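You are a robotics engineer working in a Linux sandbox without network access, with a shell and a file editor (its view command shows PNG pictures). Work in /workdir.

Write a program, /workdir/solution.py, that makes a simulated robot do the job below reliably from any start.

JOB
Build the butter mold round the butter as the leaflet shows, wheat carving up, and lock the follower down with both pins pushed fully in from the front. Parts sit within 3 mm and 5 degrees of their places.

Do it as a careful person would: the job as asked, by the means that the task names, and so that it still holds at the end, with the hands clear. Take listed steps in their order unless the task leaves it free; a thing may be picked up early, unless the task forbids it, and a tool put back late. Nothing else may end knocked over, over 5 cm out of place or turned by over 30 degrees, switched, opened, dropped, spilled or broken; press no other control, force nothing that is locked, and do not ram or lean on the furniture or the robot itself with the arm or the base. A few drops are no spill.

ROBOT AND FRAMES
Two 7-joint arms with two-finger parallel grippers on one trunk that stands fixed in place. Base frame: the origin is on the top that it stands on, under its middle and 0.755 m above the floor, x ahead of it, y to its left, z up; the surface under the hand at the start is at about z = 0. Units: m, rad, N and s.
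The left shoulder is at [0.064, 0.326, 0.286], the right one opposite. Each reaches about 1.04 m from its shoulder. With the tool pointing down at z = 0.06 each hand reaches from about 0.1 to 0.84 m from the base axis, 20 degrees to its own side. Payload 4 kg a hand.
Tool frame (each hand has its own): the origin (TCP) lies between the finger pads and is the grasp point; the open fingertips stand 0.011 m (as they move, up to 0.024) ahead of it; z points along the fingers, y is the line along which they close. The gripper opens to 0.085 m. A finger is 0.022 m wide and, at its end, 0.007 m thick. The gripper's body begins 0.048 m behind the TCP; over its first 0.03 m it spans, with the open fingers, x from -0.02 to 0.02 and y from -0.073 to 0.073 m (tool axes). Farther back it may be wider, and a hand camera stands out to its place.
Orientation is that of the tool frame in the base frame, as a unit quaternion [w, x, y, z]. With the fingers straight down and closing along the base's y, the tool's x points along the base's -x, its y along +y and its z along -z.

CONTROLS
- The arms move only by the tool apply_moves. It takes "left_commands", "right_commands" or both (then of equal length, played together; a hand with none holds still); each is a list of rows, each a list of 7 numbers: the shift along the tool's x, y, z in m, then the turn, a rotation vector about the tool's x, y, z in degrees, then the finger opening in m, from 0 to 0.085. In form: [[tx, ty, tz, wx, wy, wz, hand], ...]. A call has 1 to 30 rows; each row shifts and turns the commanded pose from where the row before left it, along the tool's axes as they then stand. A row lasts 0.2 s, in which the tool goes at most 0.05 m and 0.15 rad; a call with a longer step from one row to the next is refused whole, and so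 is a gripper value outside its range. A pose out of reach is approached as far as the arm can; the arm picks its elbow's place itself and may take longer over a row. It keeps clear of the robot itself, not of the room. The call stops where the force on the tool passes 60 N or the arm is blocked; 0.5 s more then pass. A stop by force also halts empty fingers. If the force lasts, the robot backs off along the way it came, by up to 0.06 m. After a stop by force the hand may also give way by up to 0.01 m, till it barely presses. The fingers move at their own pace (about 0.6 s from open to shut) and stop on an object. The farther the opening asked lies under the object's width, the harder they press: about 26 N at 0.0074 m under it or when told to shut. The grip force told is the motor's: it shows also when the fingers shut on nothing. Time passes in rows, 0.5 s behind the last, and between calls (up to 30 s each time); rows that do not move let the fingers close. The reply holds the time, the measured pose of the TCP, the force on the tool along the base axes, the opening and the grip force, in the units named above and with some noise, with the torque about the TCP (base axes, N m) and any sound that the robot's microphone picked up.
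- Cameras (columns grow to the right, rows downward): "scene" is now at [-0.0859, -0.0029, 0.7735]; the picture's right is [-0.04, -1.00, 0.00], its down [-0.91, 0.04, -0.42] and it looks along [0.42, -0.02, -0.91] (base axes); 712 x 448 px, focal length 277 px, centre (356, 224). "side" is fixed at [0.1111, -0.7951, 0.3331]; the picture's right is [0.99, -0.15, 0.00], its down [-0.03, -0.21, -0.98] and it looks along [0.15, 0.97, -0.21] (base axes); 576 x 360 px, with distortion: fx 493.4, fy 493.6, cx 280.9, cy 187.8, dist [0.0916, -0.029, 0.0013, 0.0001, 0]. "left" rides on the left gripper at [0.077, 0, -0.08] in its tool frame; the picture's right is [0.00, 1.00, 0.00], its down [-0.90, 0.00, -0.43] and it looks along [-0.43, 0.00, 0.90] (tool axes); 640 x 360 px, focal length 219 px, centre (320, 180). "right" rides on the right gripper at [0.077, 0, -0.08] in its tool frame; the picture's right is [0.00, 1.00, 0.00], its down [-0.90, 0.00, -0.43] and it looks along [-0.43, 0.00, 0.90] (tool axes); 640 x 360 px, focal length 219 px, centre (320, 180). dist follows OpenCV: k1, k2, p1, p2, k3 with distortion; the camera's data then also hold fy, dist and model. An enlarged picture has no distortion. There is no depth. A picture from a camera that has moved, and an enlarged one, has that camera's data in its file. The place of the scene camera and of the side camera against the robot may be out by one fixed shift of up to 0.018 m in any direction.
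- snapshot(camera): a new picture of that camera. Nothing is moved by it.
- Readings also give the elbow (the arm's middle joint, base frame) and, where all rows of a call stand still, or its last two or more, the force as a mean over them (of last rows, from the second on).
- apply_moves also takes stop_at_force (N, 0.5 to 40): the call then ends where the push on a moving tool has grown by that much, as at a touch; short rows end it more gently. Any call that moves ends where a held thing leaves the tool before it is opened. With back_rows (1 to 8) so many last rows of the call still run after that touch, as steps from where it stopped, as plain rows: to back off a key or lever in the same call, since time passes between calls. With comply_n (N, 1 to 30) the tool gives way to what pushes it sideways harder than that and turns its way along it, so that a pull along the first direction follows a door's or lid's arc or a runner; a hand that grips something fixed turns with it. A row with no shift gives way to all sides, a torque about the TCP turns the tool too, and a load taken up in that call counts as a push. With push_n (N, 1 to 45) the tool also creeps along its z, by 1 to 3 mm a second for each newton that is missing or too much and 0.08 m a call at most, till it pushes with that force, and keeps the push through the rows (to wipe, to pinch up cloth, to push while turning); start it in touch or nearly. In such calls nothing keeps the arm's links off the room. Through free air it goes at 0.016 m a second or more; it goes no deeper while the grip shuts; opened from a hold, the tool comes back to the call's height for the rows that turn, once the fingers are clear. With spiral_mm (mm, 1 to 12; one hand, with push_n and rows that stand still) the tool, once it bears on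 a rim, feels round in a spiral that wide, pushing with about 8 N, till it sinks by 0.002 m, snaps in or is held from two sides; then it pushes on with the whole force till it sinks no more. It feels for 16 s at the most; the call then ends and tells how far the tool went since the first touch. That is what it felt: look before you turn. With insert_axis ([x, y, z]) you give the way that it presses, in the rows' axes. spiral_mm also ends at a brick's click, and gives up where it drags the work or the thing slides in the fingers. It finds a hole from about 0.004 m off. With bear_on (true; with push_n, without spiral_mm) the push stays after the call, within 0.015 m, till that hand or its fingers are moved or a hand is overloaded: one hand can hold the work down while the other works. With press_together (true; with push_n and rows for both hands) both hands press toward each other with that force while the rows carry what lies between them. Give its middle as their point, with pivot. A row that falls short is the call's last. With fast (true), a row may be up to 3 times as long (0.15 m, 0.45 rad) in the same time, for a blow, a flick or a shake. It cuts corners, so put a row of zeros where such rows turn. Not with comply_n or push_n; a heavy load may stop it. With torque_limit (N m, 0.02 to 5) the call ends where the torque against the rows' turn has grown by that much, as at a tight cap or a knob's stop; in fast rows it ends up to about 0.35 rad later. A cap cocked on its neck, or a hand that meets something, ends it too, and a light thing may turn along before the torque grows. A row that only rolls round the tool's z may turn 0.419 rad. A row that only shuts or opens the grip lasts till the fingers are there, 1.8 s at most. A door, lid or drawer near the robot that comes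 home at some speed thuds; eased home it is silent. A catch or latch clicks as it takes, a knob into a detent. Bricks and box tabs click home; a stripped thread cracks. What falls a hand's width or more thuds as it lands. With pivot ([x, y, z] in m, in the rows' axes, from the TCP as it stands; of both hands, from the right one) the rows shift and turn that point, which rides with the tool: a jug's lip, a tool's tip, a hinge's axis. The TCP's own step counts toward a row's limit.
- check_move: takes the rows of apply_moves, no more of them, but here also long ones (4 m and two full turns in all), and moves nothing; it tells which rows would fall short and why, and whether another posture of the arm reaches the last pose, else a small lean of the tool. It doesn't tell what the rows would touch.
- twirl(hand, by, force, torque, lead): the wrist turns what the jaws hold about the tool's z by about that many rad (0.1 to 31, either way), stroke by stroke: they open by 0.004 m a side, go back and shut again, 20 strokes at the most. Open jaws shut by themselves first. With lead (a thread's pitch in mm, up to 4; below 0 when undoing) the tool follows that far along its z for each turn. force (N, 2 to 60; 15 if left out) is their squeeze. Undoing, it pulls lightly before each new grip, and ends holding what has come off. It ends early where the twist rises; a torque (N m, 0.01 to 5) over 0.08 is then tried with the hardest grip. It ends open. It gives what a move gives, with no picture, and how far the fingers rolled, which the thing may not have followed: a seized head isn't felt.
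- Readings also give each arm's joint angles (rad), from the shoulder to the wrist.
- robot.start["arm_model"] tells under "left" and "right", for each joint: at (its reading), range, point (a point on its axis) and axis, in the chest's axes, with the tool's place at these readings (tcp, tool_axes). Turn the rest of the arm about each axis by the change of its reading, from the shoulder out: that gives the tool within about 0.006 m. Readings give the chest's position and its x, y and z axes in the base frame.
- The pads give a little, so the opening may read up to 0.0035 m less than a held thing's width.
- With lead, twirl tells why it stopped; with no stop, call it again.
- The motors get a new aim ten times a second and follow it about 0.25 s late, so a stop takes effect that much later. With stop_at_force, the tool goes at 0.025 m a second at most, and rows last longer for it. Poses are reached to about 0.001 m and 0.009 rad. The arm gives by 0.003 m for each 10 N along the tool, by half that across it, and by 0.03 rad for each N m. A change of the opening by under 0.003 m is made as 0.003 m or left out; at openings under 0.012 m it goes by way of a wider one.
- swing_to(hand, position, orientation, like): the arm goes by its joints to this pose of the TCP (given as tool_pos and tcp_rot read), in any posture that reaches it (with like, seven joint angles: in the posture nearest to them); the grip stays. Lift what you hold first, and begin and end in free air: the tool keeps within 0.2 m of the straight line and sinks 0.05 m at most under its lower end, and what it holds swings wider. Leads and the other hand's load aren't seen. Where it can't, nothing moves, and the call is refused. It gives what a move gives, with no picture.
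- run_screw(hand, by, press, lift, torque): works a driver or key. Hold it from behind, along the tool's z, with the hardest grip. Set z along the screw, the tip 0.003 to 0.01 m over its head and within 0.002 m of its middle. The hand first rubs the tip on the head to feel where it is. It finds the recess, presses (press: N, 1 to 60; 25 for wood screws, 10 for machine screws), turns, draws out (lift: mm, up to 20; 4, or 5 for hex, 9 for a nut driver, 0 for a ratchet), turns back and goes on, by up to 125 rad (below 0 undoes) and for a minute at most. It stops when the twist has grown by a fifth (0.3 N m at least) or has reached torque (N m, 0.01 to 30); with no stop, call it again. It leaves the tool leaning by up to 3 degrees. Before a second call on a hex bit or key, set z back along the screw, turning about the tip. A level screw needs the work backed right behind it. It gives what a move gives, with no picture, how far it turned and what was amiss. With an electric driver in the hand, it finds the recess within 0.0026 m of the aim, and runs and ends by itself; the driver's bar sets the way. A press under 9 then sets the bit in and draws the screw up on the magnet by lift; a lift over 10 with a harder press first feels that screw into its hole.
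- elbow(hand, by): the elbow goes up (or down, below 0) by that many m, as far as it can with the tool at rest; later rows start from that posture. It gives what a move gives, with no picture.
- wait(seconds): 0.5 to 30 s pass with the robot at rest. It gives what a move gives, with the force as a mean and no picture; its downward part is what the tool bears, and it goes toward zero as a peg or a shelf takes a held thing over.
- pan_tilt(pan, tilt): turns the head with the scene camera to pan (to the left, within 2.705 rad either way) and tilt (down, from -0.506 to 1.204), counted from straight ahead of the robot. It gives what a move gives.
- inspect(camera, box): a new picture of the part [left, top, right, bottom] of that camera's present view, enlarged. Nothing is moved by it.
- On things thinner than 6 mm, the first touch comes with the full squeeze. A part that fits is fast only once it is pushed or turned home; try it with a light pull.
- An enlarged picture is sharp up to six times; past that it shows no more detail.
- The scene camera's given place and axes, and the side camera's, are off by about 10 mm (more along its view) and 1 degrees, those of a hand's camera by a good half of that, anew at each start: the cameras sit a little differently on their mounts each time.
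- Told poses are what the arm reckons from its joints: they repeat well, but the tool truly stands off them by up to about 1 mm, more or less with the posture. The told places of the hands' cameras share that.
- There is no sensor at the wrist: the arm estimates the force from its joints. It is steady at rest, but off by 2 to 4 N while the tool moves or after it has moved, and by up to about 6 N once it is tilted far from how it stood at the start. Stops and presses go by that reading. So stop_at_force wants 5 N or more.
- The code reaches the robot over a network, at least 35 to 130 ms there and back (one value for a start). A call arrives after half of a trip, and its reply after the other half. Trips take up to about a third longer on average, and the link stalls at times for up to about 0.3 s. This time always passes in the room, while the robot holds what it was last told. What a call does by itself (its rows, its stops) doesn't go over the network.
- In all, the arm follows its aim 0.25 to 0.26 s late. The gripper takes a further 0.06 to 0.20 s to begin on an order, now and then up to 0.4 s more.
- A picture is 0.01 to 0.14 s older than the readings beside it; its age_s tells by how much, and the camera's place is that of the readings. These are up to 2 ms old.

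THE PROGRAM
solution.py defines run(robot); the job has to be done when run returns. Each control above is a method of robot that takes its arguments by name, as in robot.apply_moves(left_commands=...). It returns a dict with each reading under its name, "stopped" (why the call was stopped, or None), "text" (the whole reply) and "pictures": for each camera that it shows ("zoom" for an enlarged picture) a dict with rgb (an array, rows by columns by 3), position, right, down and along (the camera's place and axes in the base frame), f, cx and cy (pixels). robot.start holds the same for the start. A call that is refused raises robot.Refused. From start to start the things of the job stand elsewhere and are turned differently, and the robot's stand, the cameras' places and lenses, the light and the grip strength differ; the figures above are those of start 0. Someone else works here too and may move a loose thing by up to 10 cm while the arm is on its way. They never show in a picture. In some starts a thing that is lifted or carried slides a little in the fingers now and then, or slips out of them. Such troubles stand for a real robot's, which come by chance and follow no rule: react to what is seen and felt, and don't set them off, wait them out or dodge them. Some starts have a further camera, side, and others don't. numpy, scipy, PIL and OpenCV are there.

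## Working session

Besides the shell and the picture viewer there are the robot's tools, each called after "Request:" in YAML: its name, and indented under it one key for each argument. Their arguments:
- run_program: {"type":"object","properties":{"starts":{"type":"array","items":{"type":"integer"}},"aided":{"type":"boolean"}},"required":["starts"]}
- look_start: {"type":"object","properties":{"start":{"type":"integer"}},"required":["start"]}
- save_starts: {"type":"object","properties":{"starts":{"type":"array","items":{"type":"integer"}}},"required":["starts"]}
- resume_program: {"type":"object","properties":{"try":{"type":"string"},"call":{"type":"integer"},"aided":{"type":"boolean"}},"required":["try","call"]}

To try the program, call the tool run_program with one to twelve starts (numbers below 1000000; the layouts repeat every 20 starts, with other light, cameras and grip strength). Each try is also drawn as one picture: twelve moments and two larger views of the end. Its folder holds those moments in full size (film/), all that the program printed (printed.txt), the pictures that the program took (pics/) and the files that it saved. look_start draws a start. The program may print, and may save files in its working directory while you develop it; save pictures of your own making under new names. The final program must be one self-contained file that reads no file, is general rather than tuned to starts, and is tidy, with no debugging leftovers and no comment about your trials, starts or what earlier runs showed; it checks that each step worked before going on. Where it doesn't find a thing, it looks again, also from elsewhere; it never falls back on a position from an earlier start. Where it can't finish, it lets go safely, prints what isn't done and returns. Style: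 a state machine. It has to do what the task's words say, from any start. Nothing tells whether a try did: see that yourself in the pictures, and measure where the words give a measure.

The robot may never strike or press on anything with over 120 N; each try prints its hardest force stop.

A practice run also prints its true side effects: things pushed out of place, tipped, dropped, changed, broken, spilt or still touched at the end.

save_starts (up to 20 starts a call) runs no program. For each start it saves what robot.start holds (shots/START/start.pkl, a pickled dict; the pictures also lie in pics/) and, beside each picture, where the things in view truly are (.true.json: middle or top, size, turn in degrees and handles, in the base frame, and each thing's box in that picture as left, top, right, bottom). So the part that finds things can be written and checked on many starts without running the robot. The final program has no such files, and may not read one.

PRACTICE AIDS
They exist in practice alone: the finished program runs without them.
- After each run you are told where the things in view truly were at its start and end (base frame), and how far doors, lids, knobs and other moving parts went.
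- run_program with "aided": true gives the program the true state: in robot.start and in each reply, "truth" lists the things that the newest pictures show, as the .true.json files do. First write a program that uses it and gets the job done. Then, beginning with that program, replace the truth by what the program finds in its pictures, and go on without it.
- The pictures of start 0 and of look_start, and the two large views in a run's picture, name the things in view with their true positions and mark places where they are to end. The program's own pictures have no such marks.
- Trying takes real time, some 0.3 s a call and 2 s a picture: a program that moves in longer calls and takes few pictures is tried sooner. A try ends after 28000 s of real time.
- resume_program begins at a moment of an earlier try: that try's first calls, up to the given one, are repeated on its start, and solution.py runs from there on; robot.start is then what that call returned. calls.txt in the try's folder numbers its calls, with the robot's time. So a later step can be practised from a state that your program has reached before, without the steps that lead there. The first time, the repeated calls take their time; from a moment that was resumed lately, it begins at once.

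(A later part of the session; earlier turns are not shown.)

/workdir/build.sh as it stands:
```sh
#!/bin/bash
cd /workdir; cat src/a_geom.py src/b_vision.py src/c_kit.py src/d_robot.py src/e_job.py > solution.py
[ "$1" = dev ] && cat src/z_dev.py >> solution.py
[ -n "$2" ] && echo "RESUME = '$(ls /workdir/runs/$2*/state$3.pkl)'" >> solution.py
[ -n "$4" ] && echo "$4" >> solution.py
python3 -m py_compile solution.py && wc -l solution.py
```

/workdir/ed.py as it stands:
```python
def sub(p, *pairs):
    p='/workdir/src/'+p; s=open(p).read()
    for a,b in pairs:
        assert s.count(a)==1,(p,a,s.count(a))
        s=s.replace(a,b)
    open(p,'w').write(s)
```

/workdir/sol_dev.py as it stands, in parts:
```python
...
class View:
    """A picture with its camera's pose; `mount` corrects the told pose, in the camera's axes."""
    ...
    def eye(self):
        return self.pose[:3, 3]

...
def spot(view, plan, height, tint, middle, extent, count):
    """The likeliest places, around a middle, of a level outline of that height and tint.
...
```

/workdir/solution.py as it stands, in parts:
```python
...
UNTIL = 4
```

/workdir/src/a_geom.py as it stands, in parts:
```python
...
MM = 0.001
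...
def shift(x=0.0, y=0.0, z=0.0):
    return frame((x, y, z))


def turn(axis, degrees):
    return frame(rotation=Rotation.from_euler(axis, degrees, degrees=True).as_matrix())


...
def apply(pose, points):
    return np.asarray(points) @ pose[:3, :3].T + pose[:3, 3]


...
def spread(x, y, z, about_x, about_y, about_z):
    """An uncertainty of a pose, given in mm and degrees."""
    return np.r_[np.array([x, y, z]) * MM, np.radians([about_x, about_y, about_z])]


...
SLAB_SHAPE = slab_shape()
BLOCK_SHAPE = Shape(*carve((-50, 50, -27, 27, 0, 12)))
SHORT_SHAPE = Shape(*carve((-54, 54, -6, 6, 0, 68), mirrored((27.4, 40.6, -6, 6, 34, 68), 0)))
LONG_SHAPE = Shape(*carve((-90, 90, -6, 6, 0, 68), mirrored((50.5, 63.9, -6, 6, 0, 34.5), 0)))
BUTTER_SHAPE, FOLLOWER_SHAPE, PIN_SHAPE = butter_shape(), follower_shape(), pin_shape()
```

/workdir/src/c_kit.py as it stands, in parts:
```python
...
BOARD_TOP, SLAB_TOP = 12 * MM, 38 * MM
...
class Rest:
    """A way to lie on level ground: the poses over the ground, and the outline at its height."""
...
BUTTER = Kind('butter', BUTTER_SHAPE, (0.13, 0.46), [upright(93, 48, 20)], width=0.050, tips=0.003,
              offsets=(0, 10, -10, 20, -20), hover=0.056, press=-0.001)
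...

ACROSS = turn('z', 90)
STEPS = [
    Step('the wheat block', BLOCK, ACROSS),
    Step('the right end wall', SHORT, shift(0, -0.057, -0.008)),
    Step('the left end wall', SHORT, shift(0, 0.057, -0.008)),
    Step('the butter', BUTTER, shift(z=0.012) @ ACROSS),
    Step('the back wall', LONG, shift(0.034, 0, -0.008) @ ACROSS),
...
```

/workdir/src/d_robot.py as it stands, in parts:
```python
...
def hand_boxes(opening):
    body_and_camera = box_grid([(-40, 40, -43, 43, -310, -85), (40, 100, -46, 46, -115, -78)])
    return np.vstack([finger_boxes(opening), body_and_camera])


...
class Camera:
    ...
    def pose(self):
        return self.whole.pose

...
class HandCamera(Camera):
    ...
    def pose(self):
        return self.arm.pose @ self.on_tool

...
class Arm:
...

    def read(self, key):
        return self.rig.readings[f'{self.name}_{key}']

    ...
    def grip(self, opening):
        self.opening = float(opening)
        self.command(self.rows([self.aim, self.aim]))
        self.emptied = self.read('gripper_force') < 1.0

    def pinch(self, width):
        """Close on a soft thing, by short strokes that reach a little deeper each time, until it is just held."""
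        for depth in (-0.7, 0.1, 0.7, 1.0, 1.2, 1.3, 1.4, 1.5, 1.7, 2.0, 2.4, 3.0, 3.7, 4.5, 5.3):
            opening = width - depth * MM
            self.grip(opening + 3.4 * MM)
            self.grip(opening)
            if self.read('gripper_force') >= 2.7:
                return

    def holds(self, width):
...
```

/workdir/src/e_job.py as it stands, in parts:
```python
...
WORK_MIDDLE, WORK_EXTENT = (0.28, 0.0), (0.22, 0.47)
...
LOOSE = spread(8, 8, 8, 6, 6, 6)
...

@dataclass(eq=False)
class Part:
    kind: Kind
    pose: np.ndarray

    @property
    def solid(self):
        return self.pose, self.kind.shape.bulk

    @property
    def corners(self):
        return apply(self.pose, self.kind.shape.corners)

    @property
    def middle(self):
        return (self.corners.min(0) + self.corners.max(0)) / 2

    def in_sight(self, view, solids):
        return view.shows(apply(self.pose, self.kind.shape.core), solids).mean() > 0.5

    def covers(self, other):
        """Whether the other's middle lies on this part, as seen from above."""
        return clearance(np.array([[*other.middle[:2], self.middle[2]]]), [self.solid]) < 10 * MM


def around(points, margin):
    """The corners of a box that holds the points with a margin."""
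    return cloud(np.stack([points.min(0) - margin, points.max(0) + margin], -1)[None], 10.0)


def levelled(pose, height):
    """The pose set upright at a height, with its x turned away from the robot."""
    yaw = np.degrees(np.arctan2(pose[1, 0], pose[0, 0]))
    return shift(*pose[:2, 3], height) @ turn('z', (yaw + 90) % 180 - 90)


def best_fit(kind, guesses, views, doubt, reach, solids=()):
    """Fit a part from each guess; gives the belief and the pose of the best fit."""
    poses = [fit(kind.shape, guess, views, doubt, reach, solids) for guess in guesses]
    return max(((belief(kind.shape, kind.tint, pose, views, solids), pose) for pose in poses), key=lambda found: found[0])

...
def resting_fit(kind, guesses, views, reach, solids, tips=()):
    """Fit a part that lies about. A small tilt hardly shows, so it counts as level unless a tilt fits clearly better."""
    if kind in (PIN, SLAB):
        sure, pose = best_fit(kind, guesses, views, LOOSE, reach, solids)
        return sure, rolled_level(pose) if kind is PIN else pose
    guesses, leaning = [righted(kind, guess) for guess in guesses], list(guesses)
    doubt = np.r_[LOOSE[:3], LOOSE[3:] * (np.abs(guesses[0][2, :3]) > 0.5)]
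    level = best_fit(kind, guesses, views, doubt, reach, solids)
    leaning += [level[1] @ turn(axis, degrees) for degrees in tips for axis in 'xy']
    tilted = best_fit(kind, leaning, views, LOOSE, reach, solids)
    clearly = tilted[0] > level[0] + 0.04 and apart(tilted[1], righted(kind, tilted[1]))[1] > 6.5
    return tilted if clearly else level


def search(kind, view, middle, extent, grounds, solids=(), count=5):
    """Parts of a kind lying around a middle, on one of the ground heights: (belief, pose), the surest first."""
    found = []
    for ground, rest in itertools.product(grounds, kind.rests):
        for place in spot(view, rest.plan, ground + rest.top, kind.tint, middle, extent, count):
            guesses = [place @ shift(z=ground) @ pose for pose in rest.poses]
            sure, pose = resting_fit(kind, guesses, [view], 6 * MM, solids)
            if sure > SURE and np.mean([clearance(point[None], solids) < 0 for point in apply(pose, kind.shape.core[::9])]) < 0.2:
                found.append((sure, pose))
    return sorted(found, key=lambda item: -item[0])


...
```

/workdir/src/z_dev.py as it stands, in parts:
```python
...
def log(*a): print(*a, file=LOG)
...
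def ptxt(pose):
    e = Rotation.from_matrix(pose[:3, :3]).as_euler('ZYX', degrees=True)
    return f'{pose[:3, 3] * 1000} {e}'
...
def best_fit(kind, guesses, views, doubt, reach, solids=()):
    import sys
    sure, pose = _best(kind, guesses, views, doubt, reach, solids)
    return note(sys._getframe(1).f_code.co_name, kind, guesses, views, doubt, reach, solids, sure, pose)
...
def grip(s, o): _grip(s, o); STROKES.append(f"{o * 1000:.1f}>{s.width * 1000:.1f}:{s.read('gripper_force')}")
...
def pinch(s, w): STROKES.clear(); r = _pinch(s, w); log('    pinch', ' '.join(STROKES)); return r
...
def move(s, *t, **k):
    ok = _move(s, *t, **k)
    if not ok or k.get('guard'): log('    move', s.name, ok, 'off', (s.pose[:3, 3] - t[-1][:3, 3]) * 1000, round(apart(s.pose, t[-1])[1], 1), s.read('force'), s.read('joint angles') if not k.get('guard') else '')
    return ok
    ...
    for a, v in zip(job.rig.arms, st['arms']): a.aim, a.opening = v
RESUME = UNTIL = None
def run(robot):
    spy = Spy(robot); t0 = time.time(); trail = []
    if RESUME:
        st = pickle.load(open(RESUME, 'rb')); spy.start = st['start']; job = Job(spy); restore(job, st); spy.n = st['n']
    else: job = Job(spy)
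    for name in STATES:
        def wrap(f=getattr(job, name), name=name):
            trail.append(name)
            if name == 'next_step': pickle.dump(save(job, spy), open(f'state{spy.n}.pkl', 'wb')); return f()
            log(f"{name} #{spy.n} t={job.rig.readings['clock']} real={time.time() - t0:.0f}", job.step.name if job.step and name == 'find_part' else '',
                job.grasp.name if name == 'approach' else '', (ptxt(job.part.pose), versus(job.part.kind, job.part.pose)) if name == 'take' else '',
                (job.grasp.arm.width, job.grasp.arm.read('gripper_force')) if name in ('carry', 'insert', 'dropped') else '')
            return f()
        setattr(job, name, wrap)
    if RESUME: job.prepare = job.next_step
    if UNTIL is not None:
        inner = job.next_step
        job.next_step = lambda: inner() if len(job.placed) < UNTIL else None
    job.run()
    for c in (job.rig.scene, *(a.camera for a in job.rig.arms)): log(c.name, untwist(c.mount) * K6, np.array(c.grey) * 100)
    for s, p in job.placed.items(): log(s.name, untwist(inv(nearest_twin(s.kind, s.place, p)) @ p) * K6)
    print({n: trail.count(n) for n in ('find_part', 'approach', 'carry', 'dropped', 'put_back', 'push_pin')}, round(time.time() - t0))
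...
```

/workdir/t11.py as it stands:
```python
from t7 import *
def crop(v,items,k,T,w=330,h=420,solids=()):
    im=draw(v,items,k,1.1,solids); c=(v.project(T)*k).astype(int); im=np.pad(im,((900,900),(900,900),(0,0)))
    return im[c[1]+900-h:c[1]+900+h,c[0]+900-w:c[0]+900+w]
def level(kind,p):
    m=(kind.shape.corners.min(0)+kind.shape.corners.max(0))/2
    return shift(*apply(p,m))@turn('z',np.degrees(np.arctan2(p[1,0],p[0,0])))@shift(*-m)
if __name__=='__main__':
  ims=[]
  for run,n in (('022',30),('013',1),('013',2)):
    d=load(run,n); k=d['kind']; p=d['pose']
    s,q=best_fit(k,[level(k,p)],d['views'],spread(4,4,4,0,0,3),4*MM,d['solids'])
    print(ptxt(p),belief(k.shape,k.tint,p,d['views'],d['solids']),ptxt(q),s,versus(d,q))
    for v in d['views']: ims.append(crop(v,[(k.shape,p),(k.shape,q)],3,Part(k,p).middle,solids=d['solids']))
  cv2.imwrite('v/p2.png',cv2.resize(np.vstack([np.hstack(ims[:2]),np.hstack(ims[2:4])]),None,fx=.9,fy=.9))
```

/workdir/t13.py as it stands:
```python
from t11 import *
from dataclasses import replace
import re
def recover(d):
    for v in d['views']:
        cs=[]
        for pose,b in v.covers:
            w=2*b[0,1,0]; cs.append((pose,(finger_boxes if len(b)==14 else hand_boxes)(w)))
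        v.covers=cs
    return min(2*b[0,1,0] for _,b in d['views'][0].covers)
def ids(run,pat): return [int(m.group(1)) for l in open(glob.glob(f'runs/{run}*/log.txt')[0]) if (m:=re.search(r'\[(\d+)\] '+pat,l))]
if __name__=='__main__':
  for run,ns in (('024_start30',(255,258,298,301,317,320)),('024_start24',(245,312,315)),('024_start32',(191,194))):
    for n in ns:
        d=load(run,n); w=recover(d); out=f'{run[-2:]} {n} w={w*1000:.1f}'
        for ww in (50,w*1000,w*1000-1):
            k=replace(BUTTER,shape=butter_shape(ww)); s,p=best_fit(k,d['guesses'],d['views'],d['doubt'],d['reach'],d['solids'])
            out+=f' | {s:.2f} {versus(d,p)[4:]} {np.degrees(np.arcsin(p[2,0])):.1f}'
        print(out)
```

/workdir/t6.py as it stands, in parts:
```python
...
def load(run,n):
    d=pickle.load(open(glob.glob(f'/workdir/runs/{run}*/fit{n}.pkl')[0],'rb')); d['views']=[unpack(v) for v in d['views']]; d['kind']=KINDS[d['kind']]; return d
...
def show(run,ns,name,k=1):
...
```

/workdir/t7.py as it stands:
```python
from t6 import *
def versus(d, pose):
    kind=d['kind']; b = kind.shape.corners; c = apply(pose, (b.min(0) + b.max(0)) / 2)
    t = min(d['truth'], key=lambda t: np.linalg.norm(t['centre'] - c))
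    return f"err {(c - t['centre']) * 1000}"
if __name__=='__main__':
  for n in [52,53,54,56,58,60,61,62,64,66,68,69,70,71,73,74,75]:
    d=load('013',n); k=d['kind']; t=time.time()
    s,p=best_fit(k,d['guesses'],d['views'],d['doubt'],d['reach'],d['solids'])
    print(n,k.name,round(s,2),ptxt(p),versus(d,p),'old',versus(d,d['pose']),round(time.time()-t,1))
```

```bash
cd /workdir && for r in 015 016 017 018 019 020 021; do echo "== $r"; sed -n '2,30p' runs/${r}_start24/solution.py | grep -v "^$" | tail -n +4 | cut -c1-170; cut -c1-330 runs/${r}_start24/printed.txt | head -14; done
```

```text
== 015
    g(0.060); g(0.056); g(0.053); g(0.050); g(0.050,3); g(0.053); g(0.049); g(0.049,3); g(0.053); g(0.048); g(0.048,3); g(0.053); g(0.047); g(0.047,3); g(0.047,2,-0.008);
0.06 1 0 -> 323.0 0.0605 0.0 [2.8, 2.0, 0.0] [0.3876, 0.1041, 0.0358] None
0.056 1 0 -> 324.1 0.0565 0.1 [3.1, 1.5, -0.1] [0.3876, 0.104, 0.0357] None
0.053 1 0 -> 325.4 0.0531 0.0 [3.0, 1.9, -0.1] [0.3876, 0.1041, 0.0357] None
0.05 1 0 -> 326.7 0.0504 0.4 [3.9, 1.3, 0.2] [0.3879, 0.104, 0.0358] None
0.05 3 0 -> 327.9 0.0504 0.1 [3.9, 1.2, 0.4] [0.3878, 0.104, 0.0358] None
0.053 1 0 -> 329.1 0.0536 0.1 [3.1, 1.3, -0.2] [0.3877, 0.1041, 0.0357] None
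0.049 1 0 -> 330.1 0.0496 1.2 [3.3, 0.9, 0.5] [0.3879, 0.104, 0.0358] None
0.049 3 0 -> 331.3 0.0496 1.0 [3.7, 0.8, 0.6] [0.3879, 0.104, 0.0358] None
0.053 1 0 -> 332.6 0.0527 0.2 [2.8, 0.8, 0.1] [0.3879, 0.104, 0.0358] None
0.048 1 0 -> 333.6 0.0483 2.7 [2.9, 1.1, 0.5] [0.3879, 0.104, 0.0359] None
0.048 3 0 -> 334.8 0.0487 2.4 [2.8, 1.1, 0.8] [0.3879, 0.104, 0.0359] None
0.053 1 0 -> 335.8 0.0536 0.0 [2.9, 1.1, 0.3] [0.3879, 0.104, 0.0359] None
0.047 1 0 -> 337.0 0.0481 4.1 [2.9, 1.0, 0.6] [0.3879, 0.104, 0.036] None
0.047 3 0 -> 338.2 0.0481 3.9 [3.0, 0.9, 0.6] [0.3879, 0.104, 0.036] None
== 016
    g(0.047); g(0.047,3); g(0.047,2,-0.008); g(0.047,5)
0.047 1 0 -> 324.1 0.0468 0.1 [2.1, 1.2, -1.0] [0.388, 0.1041, 0.0357] stopped in row 1 (left hand): the held thing left the tool; the commanded pose is now the measured one
0.047 3 0 -> 325.3 0.0468 0.1 [1.9, 1.2, -1.0] [0.3881, 0.1042, 0.0359] None
0.047 2 -0.008 -> 326.3 0.0468 0.0 [1.3, 1.2, 0.0] [0.3877, 0.1043, 0.0514] None
0.047 5 0 -> 327.9 0.0468 0.1 [1.5, 1.2, -0.2] [0.3876, 0.1043, 0.0513] None
== 017
        return r['stopped']
    for end in (0.0475,0.047,0.0465,0.046,0.0455,0.045,0.0445,0.044,0.043):
        g(0.060)
        if g(*[round(end+0.0031*k,4) for k in (3,2,1,0)]): break
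(0.06,) -> 323.0 0.0605 0.1 [2.8, 2.0, 0.0] None
(0.0568, 0.0537, 0.0506, 0.0475) -> 324.5 0.0481 4.1 [2.8, 1.8, 0.6] None
(0.06,) -> 325.5 0.0596 0.1 [2.4, 2.3, -0.4] None
(0.0563, 0.0532, 0.0501, 0.047) -> 326.9 0.0477 5.0 [2.5, 2.6, 0.4] None
(0.06,) -> 327.9 0.0605 0.0 [2.6, 2.7, -0.6] None
(0.0558, 0.0527, 0.0496, 0.0465) -> 330.1 0.0468 0.0 [1.0, 2.4, 0.0] stopped in row 4 (left hand): the held thing left the tool; the commanded pose is now the measured one
== 018
    for end in (0.0485,0.048,0.0475,0.0475,0.047,0.0465,0.046,0.0455,0.045,0.0445,0.044,0.043):
        g(0.060); out=[]
        for k in (2,1,0):
            r=g(round(end+0.0031*k,4)); out.append((r['left_width'], r['left_gripper_force']))
        print(end,out,r['stopped'])
        if r['stopped']: break
0.0485 [(0.0552, 0.1), (0.0512, 0.4), (0.0491, 2.4)] None
0.048 [(0.054, 0.0), (0.0508, 0.1), (0.0487, 2.5)] None
0.0475 [(0.0536, 0.1), (0.0508, 0.1), (0.0483, 2.6)] None
0.0475 [(0.0536, 0.0), (0.0504, 0.0), (0.0483, 2.5)] None
0.047 [(0.0531, 0.1), (0.0504, 0.1), (0.0504, 0.3)] None
0.0465 [(0.0531, 0.2), (0.0504, 0.0), (0.0464, 0.1)] None
0.046 [(0.0525, 0.1), (0.0491, 0.1), (0.0464, 0.0)] None
0.0455 [(0.0525, 0.1), (0.0483, 0.1), (0.0456, 1.1)] None
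0.045 [(0.0517, 0.0), (0.0483, 0.0), (0.046, 0.3)] None
0.0445 [(0.0508, 0.1), (0.0477, 0.0), (0.0441, 3.8)] None
0.044 [(0.05, 0.1), (0.0468, 0.0), (0.0447, 2.5)] None
0.043 [(0.0496, 0.2), (0.0468, 0.0), (0.0441, 4.5)] None
== 019
    def where():
        t=robot.snapshot(camera='left')['truth']; t=t['things'] if isinstance(t,dict) else t
        return [(u['centre'],u['tilt']) for u in t if 'worked' in u['name']]
    for end in (0.0493,0.049,0.0487,0.0484,0.048):
        g(0.060); out=[]
        for k in (2,1,0):
            r=g(round(end+0.0035*k,4)); out.append((r['left_width'], r['left_gripper_force']))
        r=g(end,2,-0.005); r=g(end,10); out.append((r['left_width'], r['left_gripper_force'],r['stopped']))
        print(end,out,where())
        g(end,2,0.005)
    g(0.060)
    for w in (0.0553,0.0518,0.0483): r=g(w)
    print(r['left_gripper_force'])
    r=g(0.0483,2,-0.008); r=g(0.0483,4,-0.035); print(where(),r['left_tool_pos'],r['left_gripper_force'])
    for _ in range(3):
        r=g(0.0483,3,0,0.035); r=g(0.0483,3,0,-0.035); r=g(0.0483,2,0.035); r=g(0.0483,2,-0.035); print(where(),r['left_tool_pos'],r['left_gripper_force'])
    robot.wait(seconds=20); print(where())
0.0493 [(0.0565, 0.1), (0.0531, 0.2), (0.0496, 1.5), (0.0496, 0.3, None)] [([0.388, 0.095, 0.023], 0)]
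0.049 [(0.0556, 0.2), (0.0527, 0.1), (0.0491, 1.0), (0.0491, 0.9, None)] [([0.388, 0.095, 0.032], 1)]
0.0487 [(0.0565, 0.1), (0.0525, 0.1), (0.0481, 4.2), (0.0481, 3.6, None)] [([0.388, 0.095, 0.032], 0)]
0.0484 [(0.0561, 0.1), (0.0521, 0.1), (0.0481, 4.0), (0.0481, 4.0, None)] [([0.387, 0.095, 0.032], 0)]
0.048 [(0.0548, 0.1), (0.0521, 0.1), (0.0487, 2.3), (0.0487, 2.1, None)] [([0.387, 0.095, 0.032], 0)]
4.0
[([0.39, 0.094, 0.178], 0)] [0.3903, 0.1034, 0.1912] 4.1
[([0.39, 0.095, 0.179], 0)] [0.3907, 0.1043, 0.1916] 3.9
[([0.391, 0.095, 0.179], 0)] [0.3913, 0.1042, 0.1919] 3.6
[([0.391, 0.094, 0.179], 0)] [0.3914, 0.104, 0.192] 3.7
[([0.391, 0.094, 0.179], 0)]
== 020
        return r
    for end in (0.0496,0.0493,0.049,0.0487,0.0484,0.0481,0.0478):
      for step in (0.0032,0.005):
        out=[]
        for _ in range(4):
            g(0.060); g(end+step); r=g(end); out.append((round(r['left_width']*1000,1), r['left_gripper_force']))
        print(end,step,out)
0.0496 0.0032 [(49.6, 0.4), (50.0, 0.7), (50.0, 0.9), (50.0, 0.1)]
0.0496 0.005 [(50.0, 0.1), (50.0, 0.0), (50.0, 0.1), (50.0, 0.1)]
0.0493 0.0032 [(49.6, 0.9), (49.6, 0.6), (50.0, 0.3), (50.0, 0.6)]
0.0493 0.005 [(49.1, 1.5), (49.6, 0.9), (49.6, 1.2), (50.0, 0.8)]
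0.049 0.0032 [(49.1, 1.1), (49.6, 0.2), (49.6, 0.5), (49.1, 1.3)]
0.049 0.005 [(49.6, 1.0), (49.6, 0.4), (49.1, 1.2), (49.6, 0.8)]
0.0487 0.0032 [(49.1, 2.6), (49.1, 1.2), (48.1, 3.3), (48.1, 4.4)]
0.0487 0.005 [(49.1, 1.0), (49.6, 1.1), (49.1, 1.6), (49.1, 0.7)]
0.0484 0.0032 [(48.7, 1.7), (48.1, 4.0), (48.1, 3.7), (48.1, 3.8)]
0.0484 0.005 [(48.1, 3.9), (48.1, 3.8), (48.1, 4.2), (48.1, 3.7)]
0.0481 0.0032 [(48.7, 1.6), (48.1, 3.3), (48.7, 2.2), (48.3, 4.5)]
0.0481 0.005 [(48.7, 2.6), (48.1, 4.2), (48.7, 2.5), (48.3, 0.2)]
0.0478 0.0032 [(48.3, 0.0), (48.3, 0.0), (48.3, 0.0), (48.3, 0.0)]
0.0478 0.005 [(47.7, 0.1), (47.7, 0.1), (47.7, 0.1), (47.7, 0.0)]
== 021
        return r
    for end in (0.0491,0.049,0.0489,0.0488,0.0487,0.0486):
      for step in (0.0031,0.004):
        out=[]
        for _ in range(12):
            g(end+step); r=g(end); out.append(f"{r['left_width']*1000:.1f}/{r['left_gripper_force']}")
        print(end,step,' '.join(out))
0.0491 0.0031 49.6/0.7 50.0/0.8 50.0/0.2 49.1/1.3 49.6/1.1 49.6/0.4 50.0/0.8 49.1/1.6 49.6/0.9 49.6/0.5 50.0/0.3 49.1/1.3
0.0491 0.004 49.6/0.7 49.6/0.5 50.0/0.8 49.1/1.8 49.6/1.0 49.6/1.1 50.0/0.4 49.1/0.9 49.6/0.4 49.6/0.1 50.0/0.7 49.1/1.6
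0.049 0.0031 49.6/1.1 49.6/0.7 50.0/0.8 49.1/1.5 49.6/0.4 49.6/0.3 49.1/1.4 49.6/0.6 49.6/1.0 49.6/0.3 49.1/1.3 49.6/1.1
0.049 0.004 49.6/1.1 50.0/1.0 49.1/1.3 49.6/1.2 49.6/0.5 49.6/0.3 49.1/1.1 49.6/1.1 49.6/1.0 49.6/0.4 49.1/1.1 49.6/0.8
0.0489 0.0031 49.6/0.3 49.1/1.6 49.1/1.2 49.6/0.5 49.6/0.7 49.1/1.6 49.6/0.8 49.6/0.5 49.1/1.4 49.1/0.7 49.6/1.0 49.6/0.4
0.0489 0.004 49.1/1.6 49.6/1.1 49.6/0.8 49.1/1.3 49.6/1.1 49.6/0.8 49.1/1.1 49.6/1.8 49.6/1.1 49.1/1.8 49.6/1.2 49.6/0.6
0.0488 0.0031 49.1/1.8 49.1/1.4 49.6/0.7 49.1/1.4 49.1/0.9 49.6/1.0 49.1/1.5 49.6/2.0 49.6/1.1 49.1/1.4 49.1/0.4 49.6/1.0
0.0488 0.004 49.1/1.5 49.1/1.3 49.6/0.6 49.1/2.3 49.6/1.1 49.6/1.3 49.1/1.8 49.6/1.2 49.6/0.9 49.1/2.1 49.6/1.4 49.6/1.1
0.0487 0.0031 49.1/1.5 49.6/1.0 48.1/4.1 48.1/4.2 49.6/1.1 48.1/4.1 49.1/1.6 48.1/4.0 49.1/1.1 48.1/4.3 49.1/1.1 49.6/1.0
0.0487 0.004 49.1/2.1 49.1/0.9 48.1/3.8 48.1/4.4 49.1/1.4 48.1/4.5 49.1/1.3 49.6/1.3 49.1/1.3 49.1/1.4 48.1/4.0 49.1/1.2
0.0486 0.0031 48.1/3.7 48.1/3.8 48.1/3.8 48.1/4.8 48.1/4.2 48.1/4.0 48.1/4.2 48.1/4.1 48.1/4.5 48.1/4.2 48.1/3.9 48.1/3.4
0.0486 0.004 48.1/3.8 48.1/3.9 48.1/3.6 48.1/4.6 48.1/3.6 48.1/4.1 48.1/4.0 49.1/1.1 48.1/3.6 48.1/3.6 49.1/1.5 48.1/3.7
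```

```bash
cd /workdir && for r in runs/0*/log.txt; do echo -n "$(basename $(dirname $r)):$(grep -m1 '^carry' $r | sed 's/.*, //') "; done; echo; ls runs/025_start37/state* runs/024_start30/state* | tr '\n' ' '; grep -h "find_part.*butter" runs/025_start3[357]/log.txt runs/025_start40/log.txt
python3 - <<'E'
from ed import sub
sub('d_robot.py',("""        for depth in (-0.7, 0.1, 0.7, 1.0, 1.2, 1.3, 1.4, 1.5, 1.7, 2.0, 2.4, 3.0, 3.7, 4.5, 5.3):
""","""        for depth in (-0.7, 0.1, 0.6, 0.9, 1.0, 1.1, 1.1, 1.2, 1.2, 1.2, 1.2, 1.2, 1.3, 1.3, 1.5, 2.0, 2.8, 3.7, 4.5, 5.3):
"""),("""            if self.read('gripper_force') >= 2.7:
""","""            if self.read('gripper_force') >= 1.3:
"""))
sub('z_dev.py',("""    if UNTIL is not None:
""","""    if HOOK: HOOK(job, spy)
    if UNTIL is not None:
"""),("RESUME = UNTIL = None\n","RESUME = UNTIL = HOOK = None\n"))
E
cat > h1.py <<'E'
def HOOK(job, spy):
    def exp():
        arm = job.grasp.arm; tool = arm.aim
        def where():
            spy.snapshot(camera=arm.name); t = TRUTH[BUTTER][0]; return (np.array(t['centre']) - arm.pose[:3, 3]) * 1000, t['tilt']
        for i in range(10):
            if i: arm.pinch(0.05)
            f = [arm.read('gripper_force')]
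            arm.move(shift(z=0.015) @ tool, step=0.008); f.append(arm.read('gripper_force'))
            up = shift(z=0.12) @ tool
            ok = arm.move(up, shift(y=0.12) @ up @ turn('z', 30), shift(x=-0.08) @ up, up, shift(z=0.015) @ tool); f.append(arm.read('gripper_force'))
            log('held', ok, f, *where())
            if not ok and arm.rig.readings['stopped']: break
            arm.move(shift(z=0.001) @ tool, step=0.005, guard=7); arm.grip(0.06); arm.move(tool)
    job.carry = exp
E
./build.sh dev 025_start36 128 "$(cat h1.py)"
```

```text
011_start2: 013_start4:23.4) 014_start24:35.0) 022_start24:34.6) 024_start24:34.6) 024_start30:26.1) 024_start32:41.0) 025_start31:28.5) 025_start33:39.1) 025_start35:42.0) 025_start36:42.5) 025_start37:32.8) 025_start40:38.0) 026_start36:5.1) 
runs/024_start30/state114.pkl runs/024_start30/state142.pkl runs/024_start30/state287.pkl runs/024_start30/state318.pkl runs/024_start30/state34.pkl runs/024_start30/state345.pkl runs/024_start30/state372.pkl runs/024_start30/state408.pkl runs/024_start30/state87.pkl runs/025_start37/state116.pkl runs/025_start37/state160.pkl runs/025_start37/state188.pkl runs/025_start37/state216.pkl runs/025_start37/state244.pkl runs/025_start37/state284.pkl runs/025_start37/state323.pkl runs/025_start37/state34.pkl runs/025_start37/state59.pkl runs/025_start37/state87.pkl find_part #116 t=258.2 real=310 the butter   
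find_part #115 t=258.0 real=321 the butter   
find_part #164 t=326.6 real=386 the butter   
find_part #116 t=265.6 real=326 the butter   
find_part #116 t=261.1 real=324 the butter   
1494 solution.py
```

Request:
resume_program:
  try: "025_start36"
  call: 128
  aided: true

```text
start 36: the program ran to its end; ended at 559 s after 190 calls; force stops 0; side effects: mold butter is still touched; picture: runs/027_start36/film.png
truly, at the start (base frame, m): carved wheat block middle [0.206, 0.233, 0.018], turned -113.0 degrees; short end wall middle [0.355, 0.215, 0.046], turned 0.0 degrees; long side wall middle [0.33, -0.285, 0.046], turned -90.0 degrees; locking pin middle [0.236, -0.24, 0.03], turned -90.0 degrees; short end wall middle [0.355, 0.15, 0.046], turned 0.0 degrees; long side wall middle [0.395, -0.285, 0.046], turned -90.0 degrees; locking pin middle [0.236, -0.315, 0.03], turned -90.0 degrees; worked butter middle [0.402, 0.041, 0.023], turned -85.0 degrees; follower middle [0.3, 0.085, 0.039], turned 0.0 degrees; dinner candle middle [0.652, 0.357, 0.238], turned 84.0 degrees; leaflet middle [0.665, 0.0, 0.133], turned -90.0 degrees; butter making board middle [0.3, -0.07, 0.017], turned -90.0 degrees; soapstone slab middle [0.265, -0.07, 0.028], turned -90.0 degrees; candlestick middle [0.652, 0.356, 0.07], turned -101.0 degrees; dinner candle middle [0.697, 0.474, 0.238], turned 100.0 degrees
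truly, at the end (base frame, m): carved wheat block middle [0.265, -0.07, 0.044], turned -90.0 degrees; short end wall middle [0.265, -0.127, 0.064], turned 0.0 degrees; long side wall middle [0.33, -0.285, 0.046], turned -90.0 degrees; locking pin middle [0.236, -0.24, 0.03], turned -90.0 degrees; short end wall middle [0.264, -0.013, 0.064], turned 0.0 degrees; long side wall middle [0.395, -0.285, 0.046], turned -90.0 degrees; locking pin middle [0.236, -0.315, 0.03], turned -90.0 degrees; worked butter middle [0.408, 0.039, 0.023], turned -85.0 degrees; follower middle [0.3, 0.085, 0.039], turned 0.0 degrees; butter making board middle [0.3, -0.07, 0.017], turned -90.0 degrees; soapstone slab middle [0.265, -0.07, 0.028], turned -90.0 degrees; leaflet middle [0.665, 0.0, 0.133], turned -90.0 degrees; candlestick middle [0.652, 0.356, 0.07], turned -101.0 degrees; dinner candle middle [0.652, 0.357, 0.238], turned 84.0 degrees
{'find_part': 1, 'approach': 1, 'carry': 0, 'dropped': 0, 'put_back': 0, 'push_pin': 0} 197
```

```bash
cd /workdir && grep "pinch\|^held\|stopped" runs/027*/log.txt | sed 's/ 5[1-4]\.[0-9]>[0-9.]*:[0-9.]*//g'
```

```text
    pinch 50.7>51.2:0.0 49.9>50.4:0.0 49.4>49.6:0.6 49.1>49.9:0.6 49.0>49.3:1.6
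held True [1.6, 1.3, 1.7] [ -0.4   1.8 -12.8] 0
    pinch 50.7>51.2:0.0 49.9>49.9:0.2 49.4>49.6:0.8 49.1>49.6:0.3 49.0>49.3:1.8
held True [1.8, 1.2, 1.4] [ -0.6   1.7 -13.8] 0
    pinch 50.7>51.2:0.0 49.9>49.9:0.4 49.4>49.6:0.9 49.1>49.6:0.9 49.0>49.9:0.5 48.9>49.3:1.2 48.9>49.6:0.9 48.8>48.8:1.9
held True [1.9, 1.3, 1.2] [ -0.3   1.3 -12.9] 0
    pinch 50.7>50.9:0.0 49.9>49.9:0.6 49.4>49.9:0.1 49.1>49.3:0.7 49.0>49.6:0.9 48.9>49.3:2.0
held True [2.0, 1.5, 1.6] [ -0.9   1.7 -12.5] 0
    pinch 50.7>50.9:0.0 49.9>49.9:0.4 49.4>49.9:0.1 49.1>49.3:1.3
held True [1.3, 1.3, 0.8] [ -1.    2.2 -12.5] 0
    pinch 50.7>51.2:0.0 49.9>50.4:0.1 49.4>49.6:0.8 49.1>49.6:1.2 49.0>49.3:1.8
held True [1.8, 1.5, 1.2] [ -1.    1.9 -13.1] 1
    pinch 50.7>50.9:0.2 49.9>49.9:0.1 49.4>49.9:0.0 49.1>49.3:1.2 49.0>49.6:0.7 48.9>49.6:0.7 48.9>49.3:1.5
held True [1.5, 1.0, 1.0] [ -0.7   1.5 -12.9] 0
    pinch 50.7>50.9:0.1 49.9>49.9:0.0 49.4>49.9:0.0 49.1>49.3:0.6 49.0>49.6:0.8 48.9>49.6:0.1 48.9>49.3:1.3
held True [1.3, 1.8, 0.8] [ -0.7   1.6 -14. ] 0
    pinch 50.7>50.9:0.0 49.9>49.9:0.6 49.4>49.9:0.0 49.1>49.6:1.0 49.0>49.6:0.8 48.9>49.3:1.6
held True [1.6, 1.7, 1.0] [ -0.3   1.8 -12.6] 0
    pinch 50.7>50.9:0.1 49.9>49.9:0.5 49.4>49.9:0.5 49.1>49.3:0.9 49.0>49.6:0.4 48.9>49.6:1.3
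held False [1.3, 1.1, 0.7] [  1.1  -0.2 -28.9] 4
    #316 apply_moves stopped: stopped in row 4 (left hand): the force on the tool changed by as much as was asked; the comman
```

```bash
cd /workdir && cat > t12.py <<'E'
from t13 import *
P=load('025_start33',37)['pose']
for n in (37,42,44,46,51,53,55,61,63):
    d=load('025_start33',n); sol=[s for s in d['solids'] if np.linalg.norm(s[0][:3,3]-P[:3,3])>0.005]+([(d['pose'],d['kind'].shape.bulk)] if n>37 else [])
    s,p=best_fit(BUTTER,[shift(dx*MM)@P for dx in (0,3)],d['views'],spread(3,3,1,1,1,2),3*MM,sol); print(n,round(s,2),ptxt(p))
show('025_start33',[46,55],'a')
E
python3 t12.py
```

```text
37 0.99 [ 264.24 -121.73   50.91] [90.6   0.97 -0.08]
42 0.99 [ 264.21 -120.78   50.42] [90.68  0.81 -0.11]
44 0.98 [ 264.24 -120.97   50.61] [90.83  0.87 -0.14]
46 0.79 [ 264.1  -121.49   49.95] [90.34  0.34 -0.15]
51 0.95 [ 264.05 -120.9    50.1 ] [90.97  1.13 -0.24]
53 0.99 [ 264.16 -121.6    50.04] [90.04  0.5  -0.14]
55 0.97 [ 267.51 -121.58   50.71] [89.8   0.67 -0.1 ]
61 0.87 [ 267.64 -121.72   50.82] [90.08  1.04 -0.11]
63 0.0 [ 266.84 -122.02   50.66] [90.72  0.93 -0.02]
```

View /workdir/v/a.png

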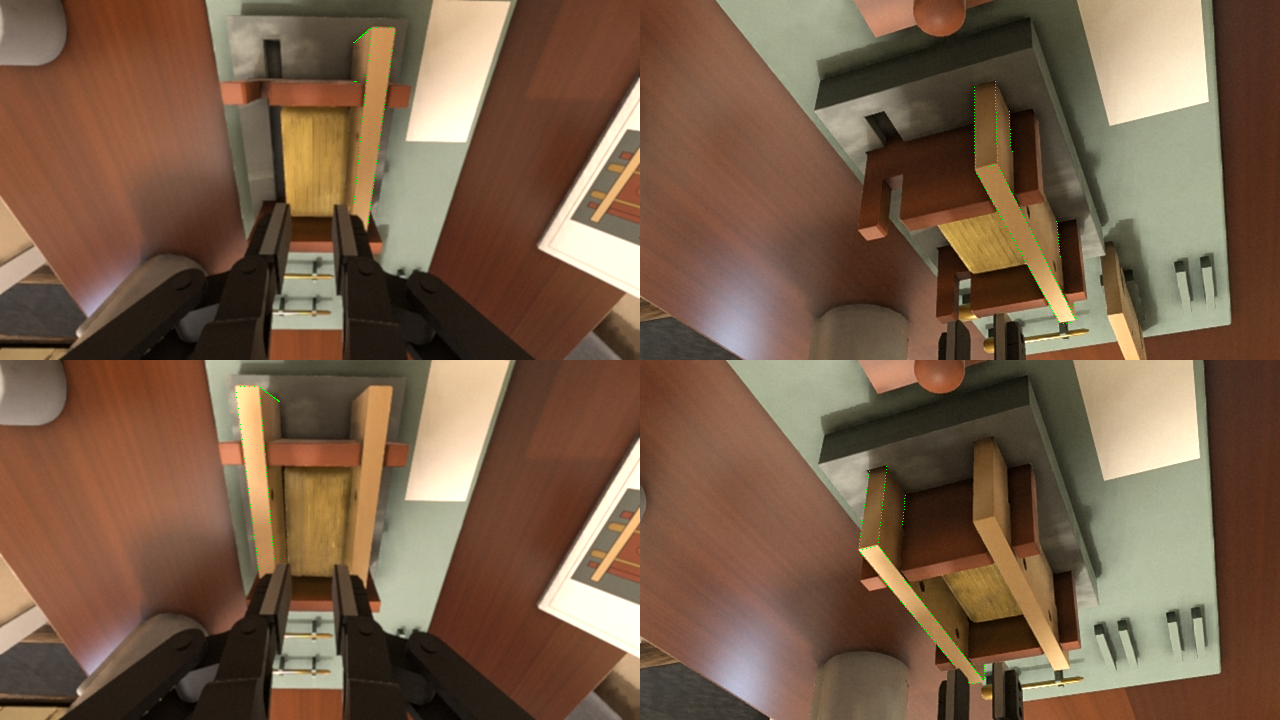

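```bash
cd /workdir && cp -r src src_v1 && python3 - <<'E'
from ed import sub
sub('d_robot.py',
("""        \"\"\"Close on a soft thing, by short strokes that reach a little deeper each time, until it is just held.\"\"\"
        for depth in (-0.7, 0.1, 0.6, 0.9, 1.0, 1.1, 1.1, 1.2, 1.2, 1.2, 1.2, 1.2, 1.3, 1.3, 1.5, 2.0, 2.8, 3.7, 4.5, 5.3):
            opening = width - depth * MM
            self.grip(opening + 3.4 * MM)
            self.grip(opening)
            if self.read('gripper_force') >= 1.3:
                return
""","""        \"\"\"Close on a soft thing by short strokes, until one of them ends with just enough force to carry it.

        The jaws squeeze hard once they are asked for much over a millimetre less than the width, so most
        strokes stay short of that.
        \"\"\"
        for depth in (-0.7, 0.1, 0.6, *np.linspace(0.95, 1.25, 18), 1.4, 1.6, 2.0, 2.8, 3.7, 4.5, 5.3):
            opening, forces = width - depth * MM, []
            self.grip(opening + 3.4 * MM)
            while len(forces) < 3 and min(forces, default=1.0) >= 1.0:
                self.grip(opening)
                forces.append(self.read('gripper_force'))
            if len(forces) == 3 and np.mean(forces) >= 1.45:
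                return
"""),
("""        self.emptied = self.read('gripper_force') < 1.0
""","""        self.emptied = self.read('gripper_force') < 0.8
"""),
("""    def read(self, key):""","""    @property
    def solid(self):
        return self.pose, hand_boxes(self.width)

    def read(self, key):"""))

s=open('/workdir/src/c_kit.py').read()
a=s.index('@dataclass(eq=False)\nclass Kind'); b=s.index('@dataclass(eq=False)\nclass Step')
s=s[:a]+'''@dataclass(eq=False)
class Clasp:
    """A grip for a part that has fallen over. Its axes start between the fingertips: y across, z toward the hand."""
    axes: np.ndarray
    width: float
    slack: float                # how much wider the fingers come down
    offsets: tuple              # where along its x it may be taken, mm


@dataclass(eq=False)
class Kind:
    """A kind of part. Its origin is the middle of its underside (of a pin: of its axis), x along its length."""
    name: str
    shape: Shape
    tint: tuple
    rests: list                 # how it lies the right way up
    width: float = 0.0          # where it is gripped
    tips: tuple = ()            # the heights of the fingertips on it, the best first, mm
    offsets: tuple = (0,)       # where along its length it may be gripped, mm
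    hover: float = 0.0          # how far over its place it is lined up
    press: float = 0.0          # how far past its place it is lowered, to feel the seat
    falls: tuple = ()           # how it lies when it has fallen over
    clasps: tuple = ()


def upright(length, width, top):
    return Rest([np.eye(4)], [(0, length, width)], top * MM)


def toppled(shape, tilts, width):
    """Tipped about its length to either side, by these angles; from above it looks about that wide."""
    poses = []
    for tilt in (*tilts, *np.negative(tilts)):
        corners = apply(turn('x', tilt), shape.corners)
        poses.append(shift(0, -(corners[:, 1].min() + corners[:, 1].max()) / 2, -corners[:, 2].min()) @ turn('x', tilt))
    top = np.mean([apply(pose, shape.core)[:, 2].mean() for pose in poses]) + 4 * MM
    return Rest(poses, [(0, np.ptp(shape.corners[:, 0]) / MM, width)], top)


ON_FACE = turn('x', -90)
ACROSS = turn('z', 90)


def wall_falls(shape):
    return toppled(shape, (90, 75, 55), 68), toppled(shape, (65, 45, 25), 50)


def wall_clasps(offsets, ear_x, ear_z, ear_width):
    """Across the wall's height, or by one of the ears beyond its slots."""
    ears = [Clasp(shift(x * MM, -2 * MM, ear_z * MM) @ ON_FACE @ ACROSS, ear_width * MM, 0.005, (0, 5, -5))
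            for x in (ear_x, -ear_x)]
    return Clasp(shift(0, -0.004, 0.034) @ ON_FACE, 0.068, 0.014, offsets), *ears


SLAB = Kind('slab', SLAB_SHAPE, None, [Rest([shift(z=26 * MM)], [(0, 132, 210), (0, 55, 101)], 26 * MM)])
BLOCK = Kind('wheat block', BLOCK_SHAPE, (0.32, 0.38), [upright(100, 54, 12)], width=0.054, tips=(2,),
             offsets=(0, 12, -12, 24, -24, 33, -33), hover=0.016, press=0.003,
             clasps=(Clasp(shift(z=0.010) @ turn('x', 180), 0.054, 0.010, (30, -30, 39, -39)),))
SHORT = Kind('end wall', SHORT_SHAPE, (0.50, 0.28), [upright(108, 12, 68)], width=0.012, tips=(36, 56),
             offsets=(0, 16, -16), hover=0.018, press=0.003,
             falls=wall_falls(SHORT_SHAPE), clasps=wall_clasps((45, -45), 47.3, 53, 13.4))
LONG = Kind('side wall', LONG_SHAPE, (0.20, 0.25), [upright(180, 12, 68)], width=0.012, tips=(46, 57),
            offsets=(0, 20, -20), hover=0.076, press=0.003,
            falls=wall_falls(LONG_SHAPE), clasps=wall_clasps((42, -42, 77, -77), 77, 16, 26.1))
BUTTER = Kind('butter', BUTTER_SHAPE, (0.13, 0.46), [upright(93, 48, 20)], width=0.050, tips=(3,),
              offsets=(0, 10, -10, 20, -20), hover=0.056, press=-0.001)
FOLLOWER = Kind('follower', FOLLOWER_SHAPE, (0.50, 0.28), [upright(101, 55, 10)], width=0.024, tips=(24,),
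                hover=0.034, press=-0.001, falls=(toppled(FOLLOWER_SHAPE, (110, 70, 35), 40),),
                clasps=(Clasp(shift(0, 0.012, 0.005) @ ON_FACE, 0.010, 0.012, (40, -40)),))
PIN_CRADLED, PIN_LYING = shift(z=0.018), shift(z=0.006) @ turn('y', 3.5)
PIN = Kind('pin', PIN_SHAPE, (0.20, 0.50), [Rest([PIN_CRADLED, PIN_LYING], [(-44, 20, 16), (10, 88, 6)], 0.014)],
           width=0.016, tips=(-9, -5), offsets=(-50,), hover=0.045)


'''+s[b:].replace("ACROSS = turn('z', 90)\n","")
open('/workdir/src/c_kit.py','w').write(s)

sub('e_job.py',
("""    guesses, leaning = [righted(kind, guess) for guess in guesses], list(guesses)
    doubt = np.r_[LOOSE[:3], LOOSE[3:] * (np.abs(guesses[0][2, :3]) > 0.5)]
    level = best_fit(kind, guesses, views, doubt, reach, solids)
    leaning += [level[1] @ turn(axis, degrees) for degrees in tips for axis in 'xy']
""","""    level = max((best_fit(kind, [pose], views, LOOSE * np.r_[1, 1, 1, np.abs(pose[2, :3]) > 0.5], reach, solids)
                 for pose in (righted(kind, guess) for guess in guesses)), key=lambda found: found[0])
    leaning = [*guesses, *(level[1] @ turn(axis, degrees) for degrees in tips for axis in 'xy')]
"""),
("""def search(kind, view, middle, extent, grounds, solids=(), count=5):
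    \"\"\"Parts of a kind lying around a middle, on one of the ground heights: (belief, pose), the surest first.\"\"\"
    found = []
    for ground, rest in itertools.product(grounds, kind.rests):
        for place in spot(view, rest.plan, ground + rest.top, kind.tint, middle, extent, count):
            guesses = [place @ shift(z=ground) @ pose for pose in rest.poses]
            sure, pose = resting_fit(kind, guesses, [view], 6 * MM, solids)
""","""def search(kind, view, middle, extent, grounds, solids=(), count=5, fallen=False):
    \"\"\"Parts of a kind lying around a middle, on one of the ground heights: (belief, pose), the surest first.\"\"\"
    found = []
    for ground, rest in [*itertools.product(grounds, kind.rests), *itertools.product(grounds[:1], kind.falls * fallen)]:
        for place in spot(view, rest.plan, ground + rest.top, kind.tint, middle, extent, count):
            guesses = [place @ shift(z=ground) @ pose for pose in rest.poses]
            sure, pose = resting_fit(kind, guesses, [view], (6 if rest in kind.rests else 10) * MM, solids)
"""))
E
cat > t14.py <<'E'
from t11 import *
import json
def pic(run,n,mount=np.eye(4),grey=(0,0.1)):
    f=glob.glob(f'runs/{run}*/pics/{n:03d}_*.png')[0]; j=json.load(open(f[:-4]+'.json')); j['rgb']=cv2.imread(f)[...,::-1].copy()
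    v=View(j,mount,grey=grey); v.raw=j['rgb']; return v
if __name__=='__main__':
    st=pickle.load(open('runs/025_start31/state225.pkl','rb')); sol=[Part(SLAB,st['slab']).solid]+[Part(STEPS[k].kind,st['slab']@p).solid for k,p in st['placed'].items()]
    ims=[]
    for n,c in ((292,0),(303,1)):
        v=pic('025_start31',n,*st['cams'][c][:2]); t=time.time()
        f=search(LONG,v,WORK_MIDDLE,WORK_EXTENT,[BOARD_TOP],sol,count=4,fallen=True); print(time.time()-t)
        for s,p in f[:4]: print(round(s,2),Part(LONG,p).middle*1000,ptxt(p))
        ims.append(crop(v,[(LONG.shape,f[0][1])],3,Part(LONG,f[0][1]).middle,w=300,h=200))
    cv2.imwrite('v/a.png',np.hstack(ims))
E
python3 t14.py
```

```text
18.327195644378662
0.87 [ 255.16 -269.88   31.31] [ 288.37 -270.69   24.07] [ 88.85   1.09 -77.69]
0.86 [ 254.44 -269.34   32.9 ] [ 287.62 -270.04   25.51] [ 88.97   0.81 -77.45]
0.68 [ 252.66 -269.28   30.79] [ 286.65 -269.61   30.79] [ 89.43   0.   -90.  ]
0.67 [ 256.33 -230.75   29.58] [ 289.54 -231.63   22.33] [ 88.8    1.43 -77.69]
17.70548415184021
0.96 [ 253.67 -269.01   34.55] [ 286.87 -269.51   27.23] [ 89.19   0.26 -77.57]
0.93 [ 253.99 -268.89   37.11] [ 285.82 -269.4    25.17] [ 89.2    0.32 -69.45]
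0.75 [ 253.63 -269.02   34.42] [ 220.27 -268.54   40.98] [ 89.24   0.35 101.12]
0.65 [ 261.58 -269.26   31.3 ] [ 294.86 -269.42   24.31] [ 89.94   1.09 -78.15]
```

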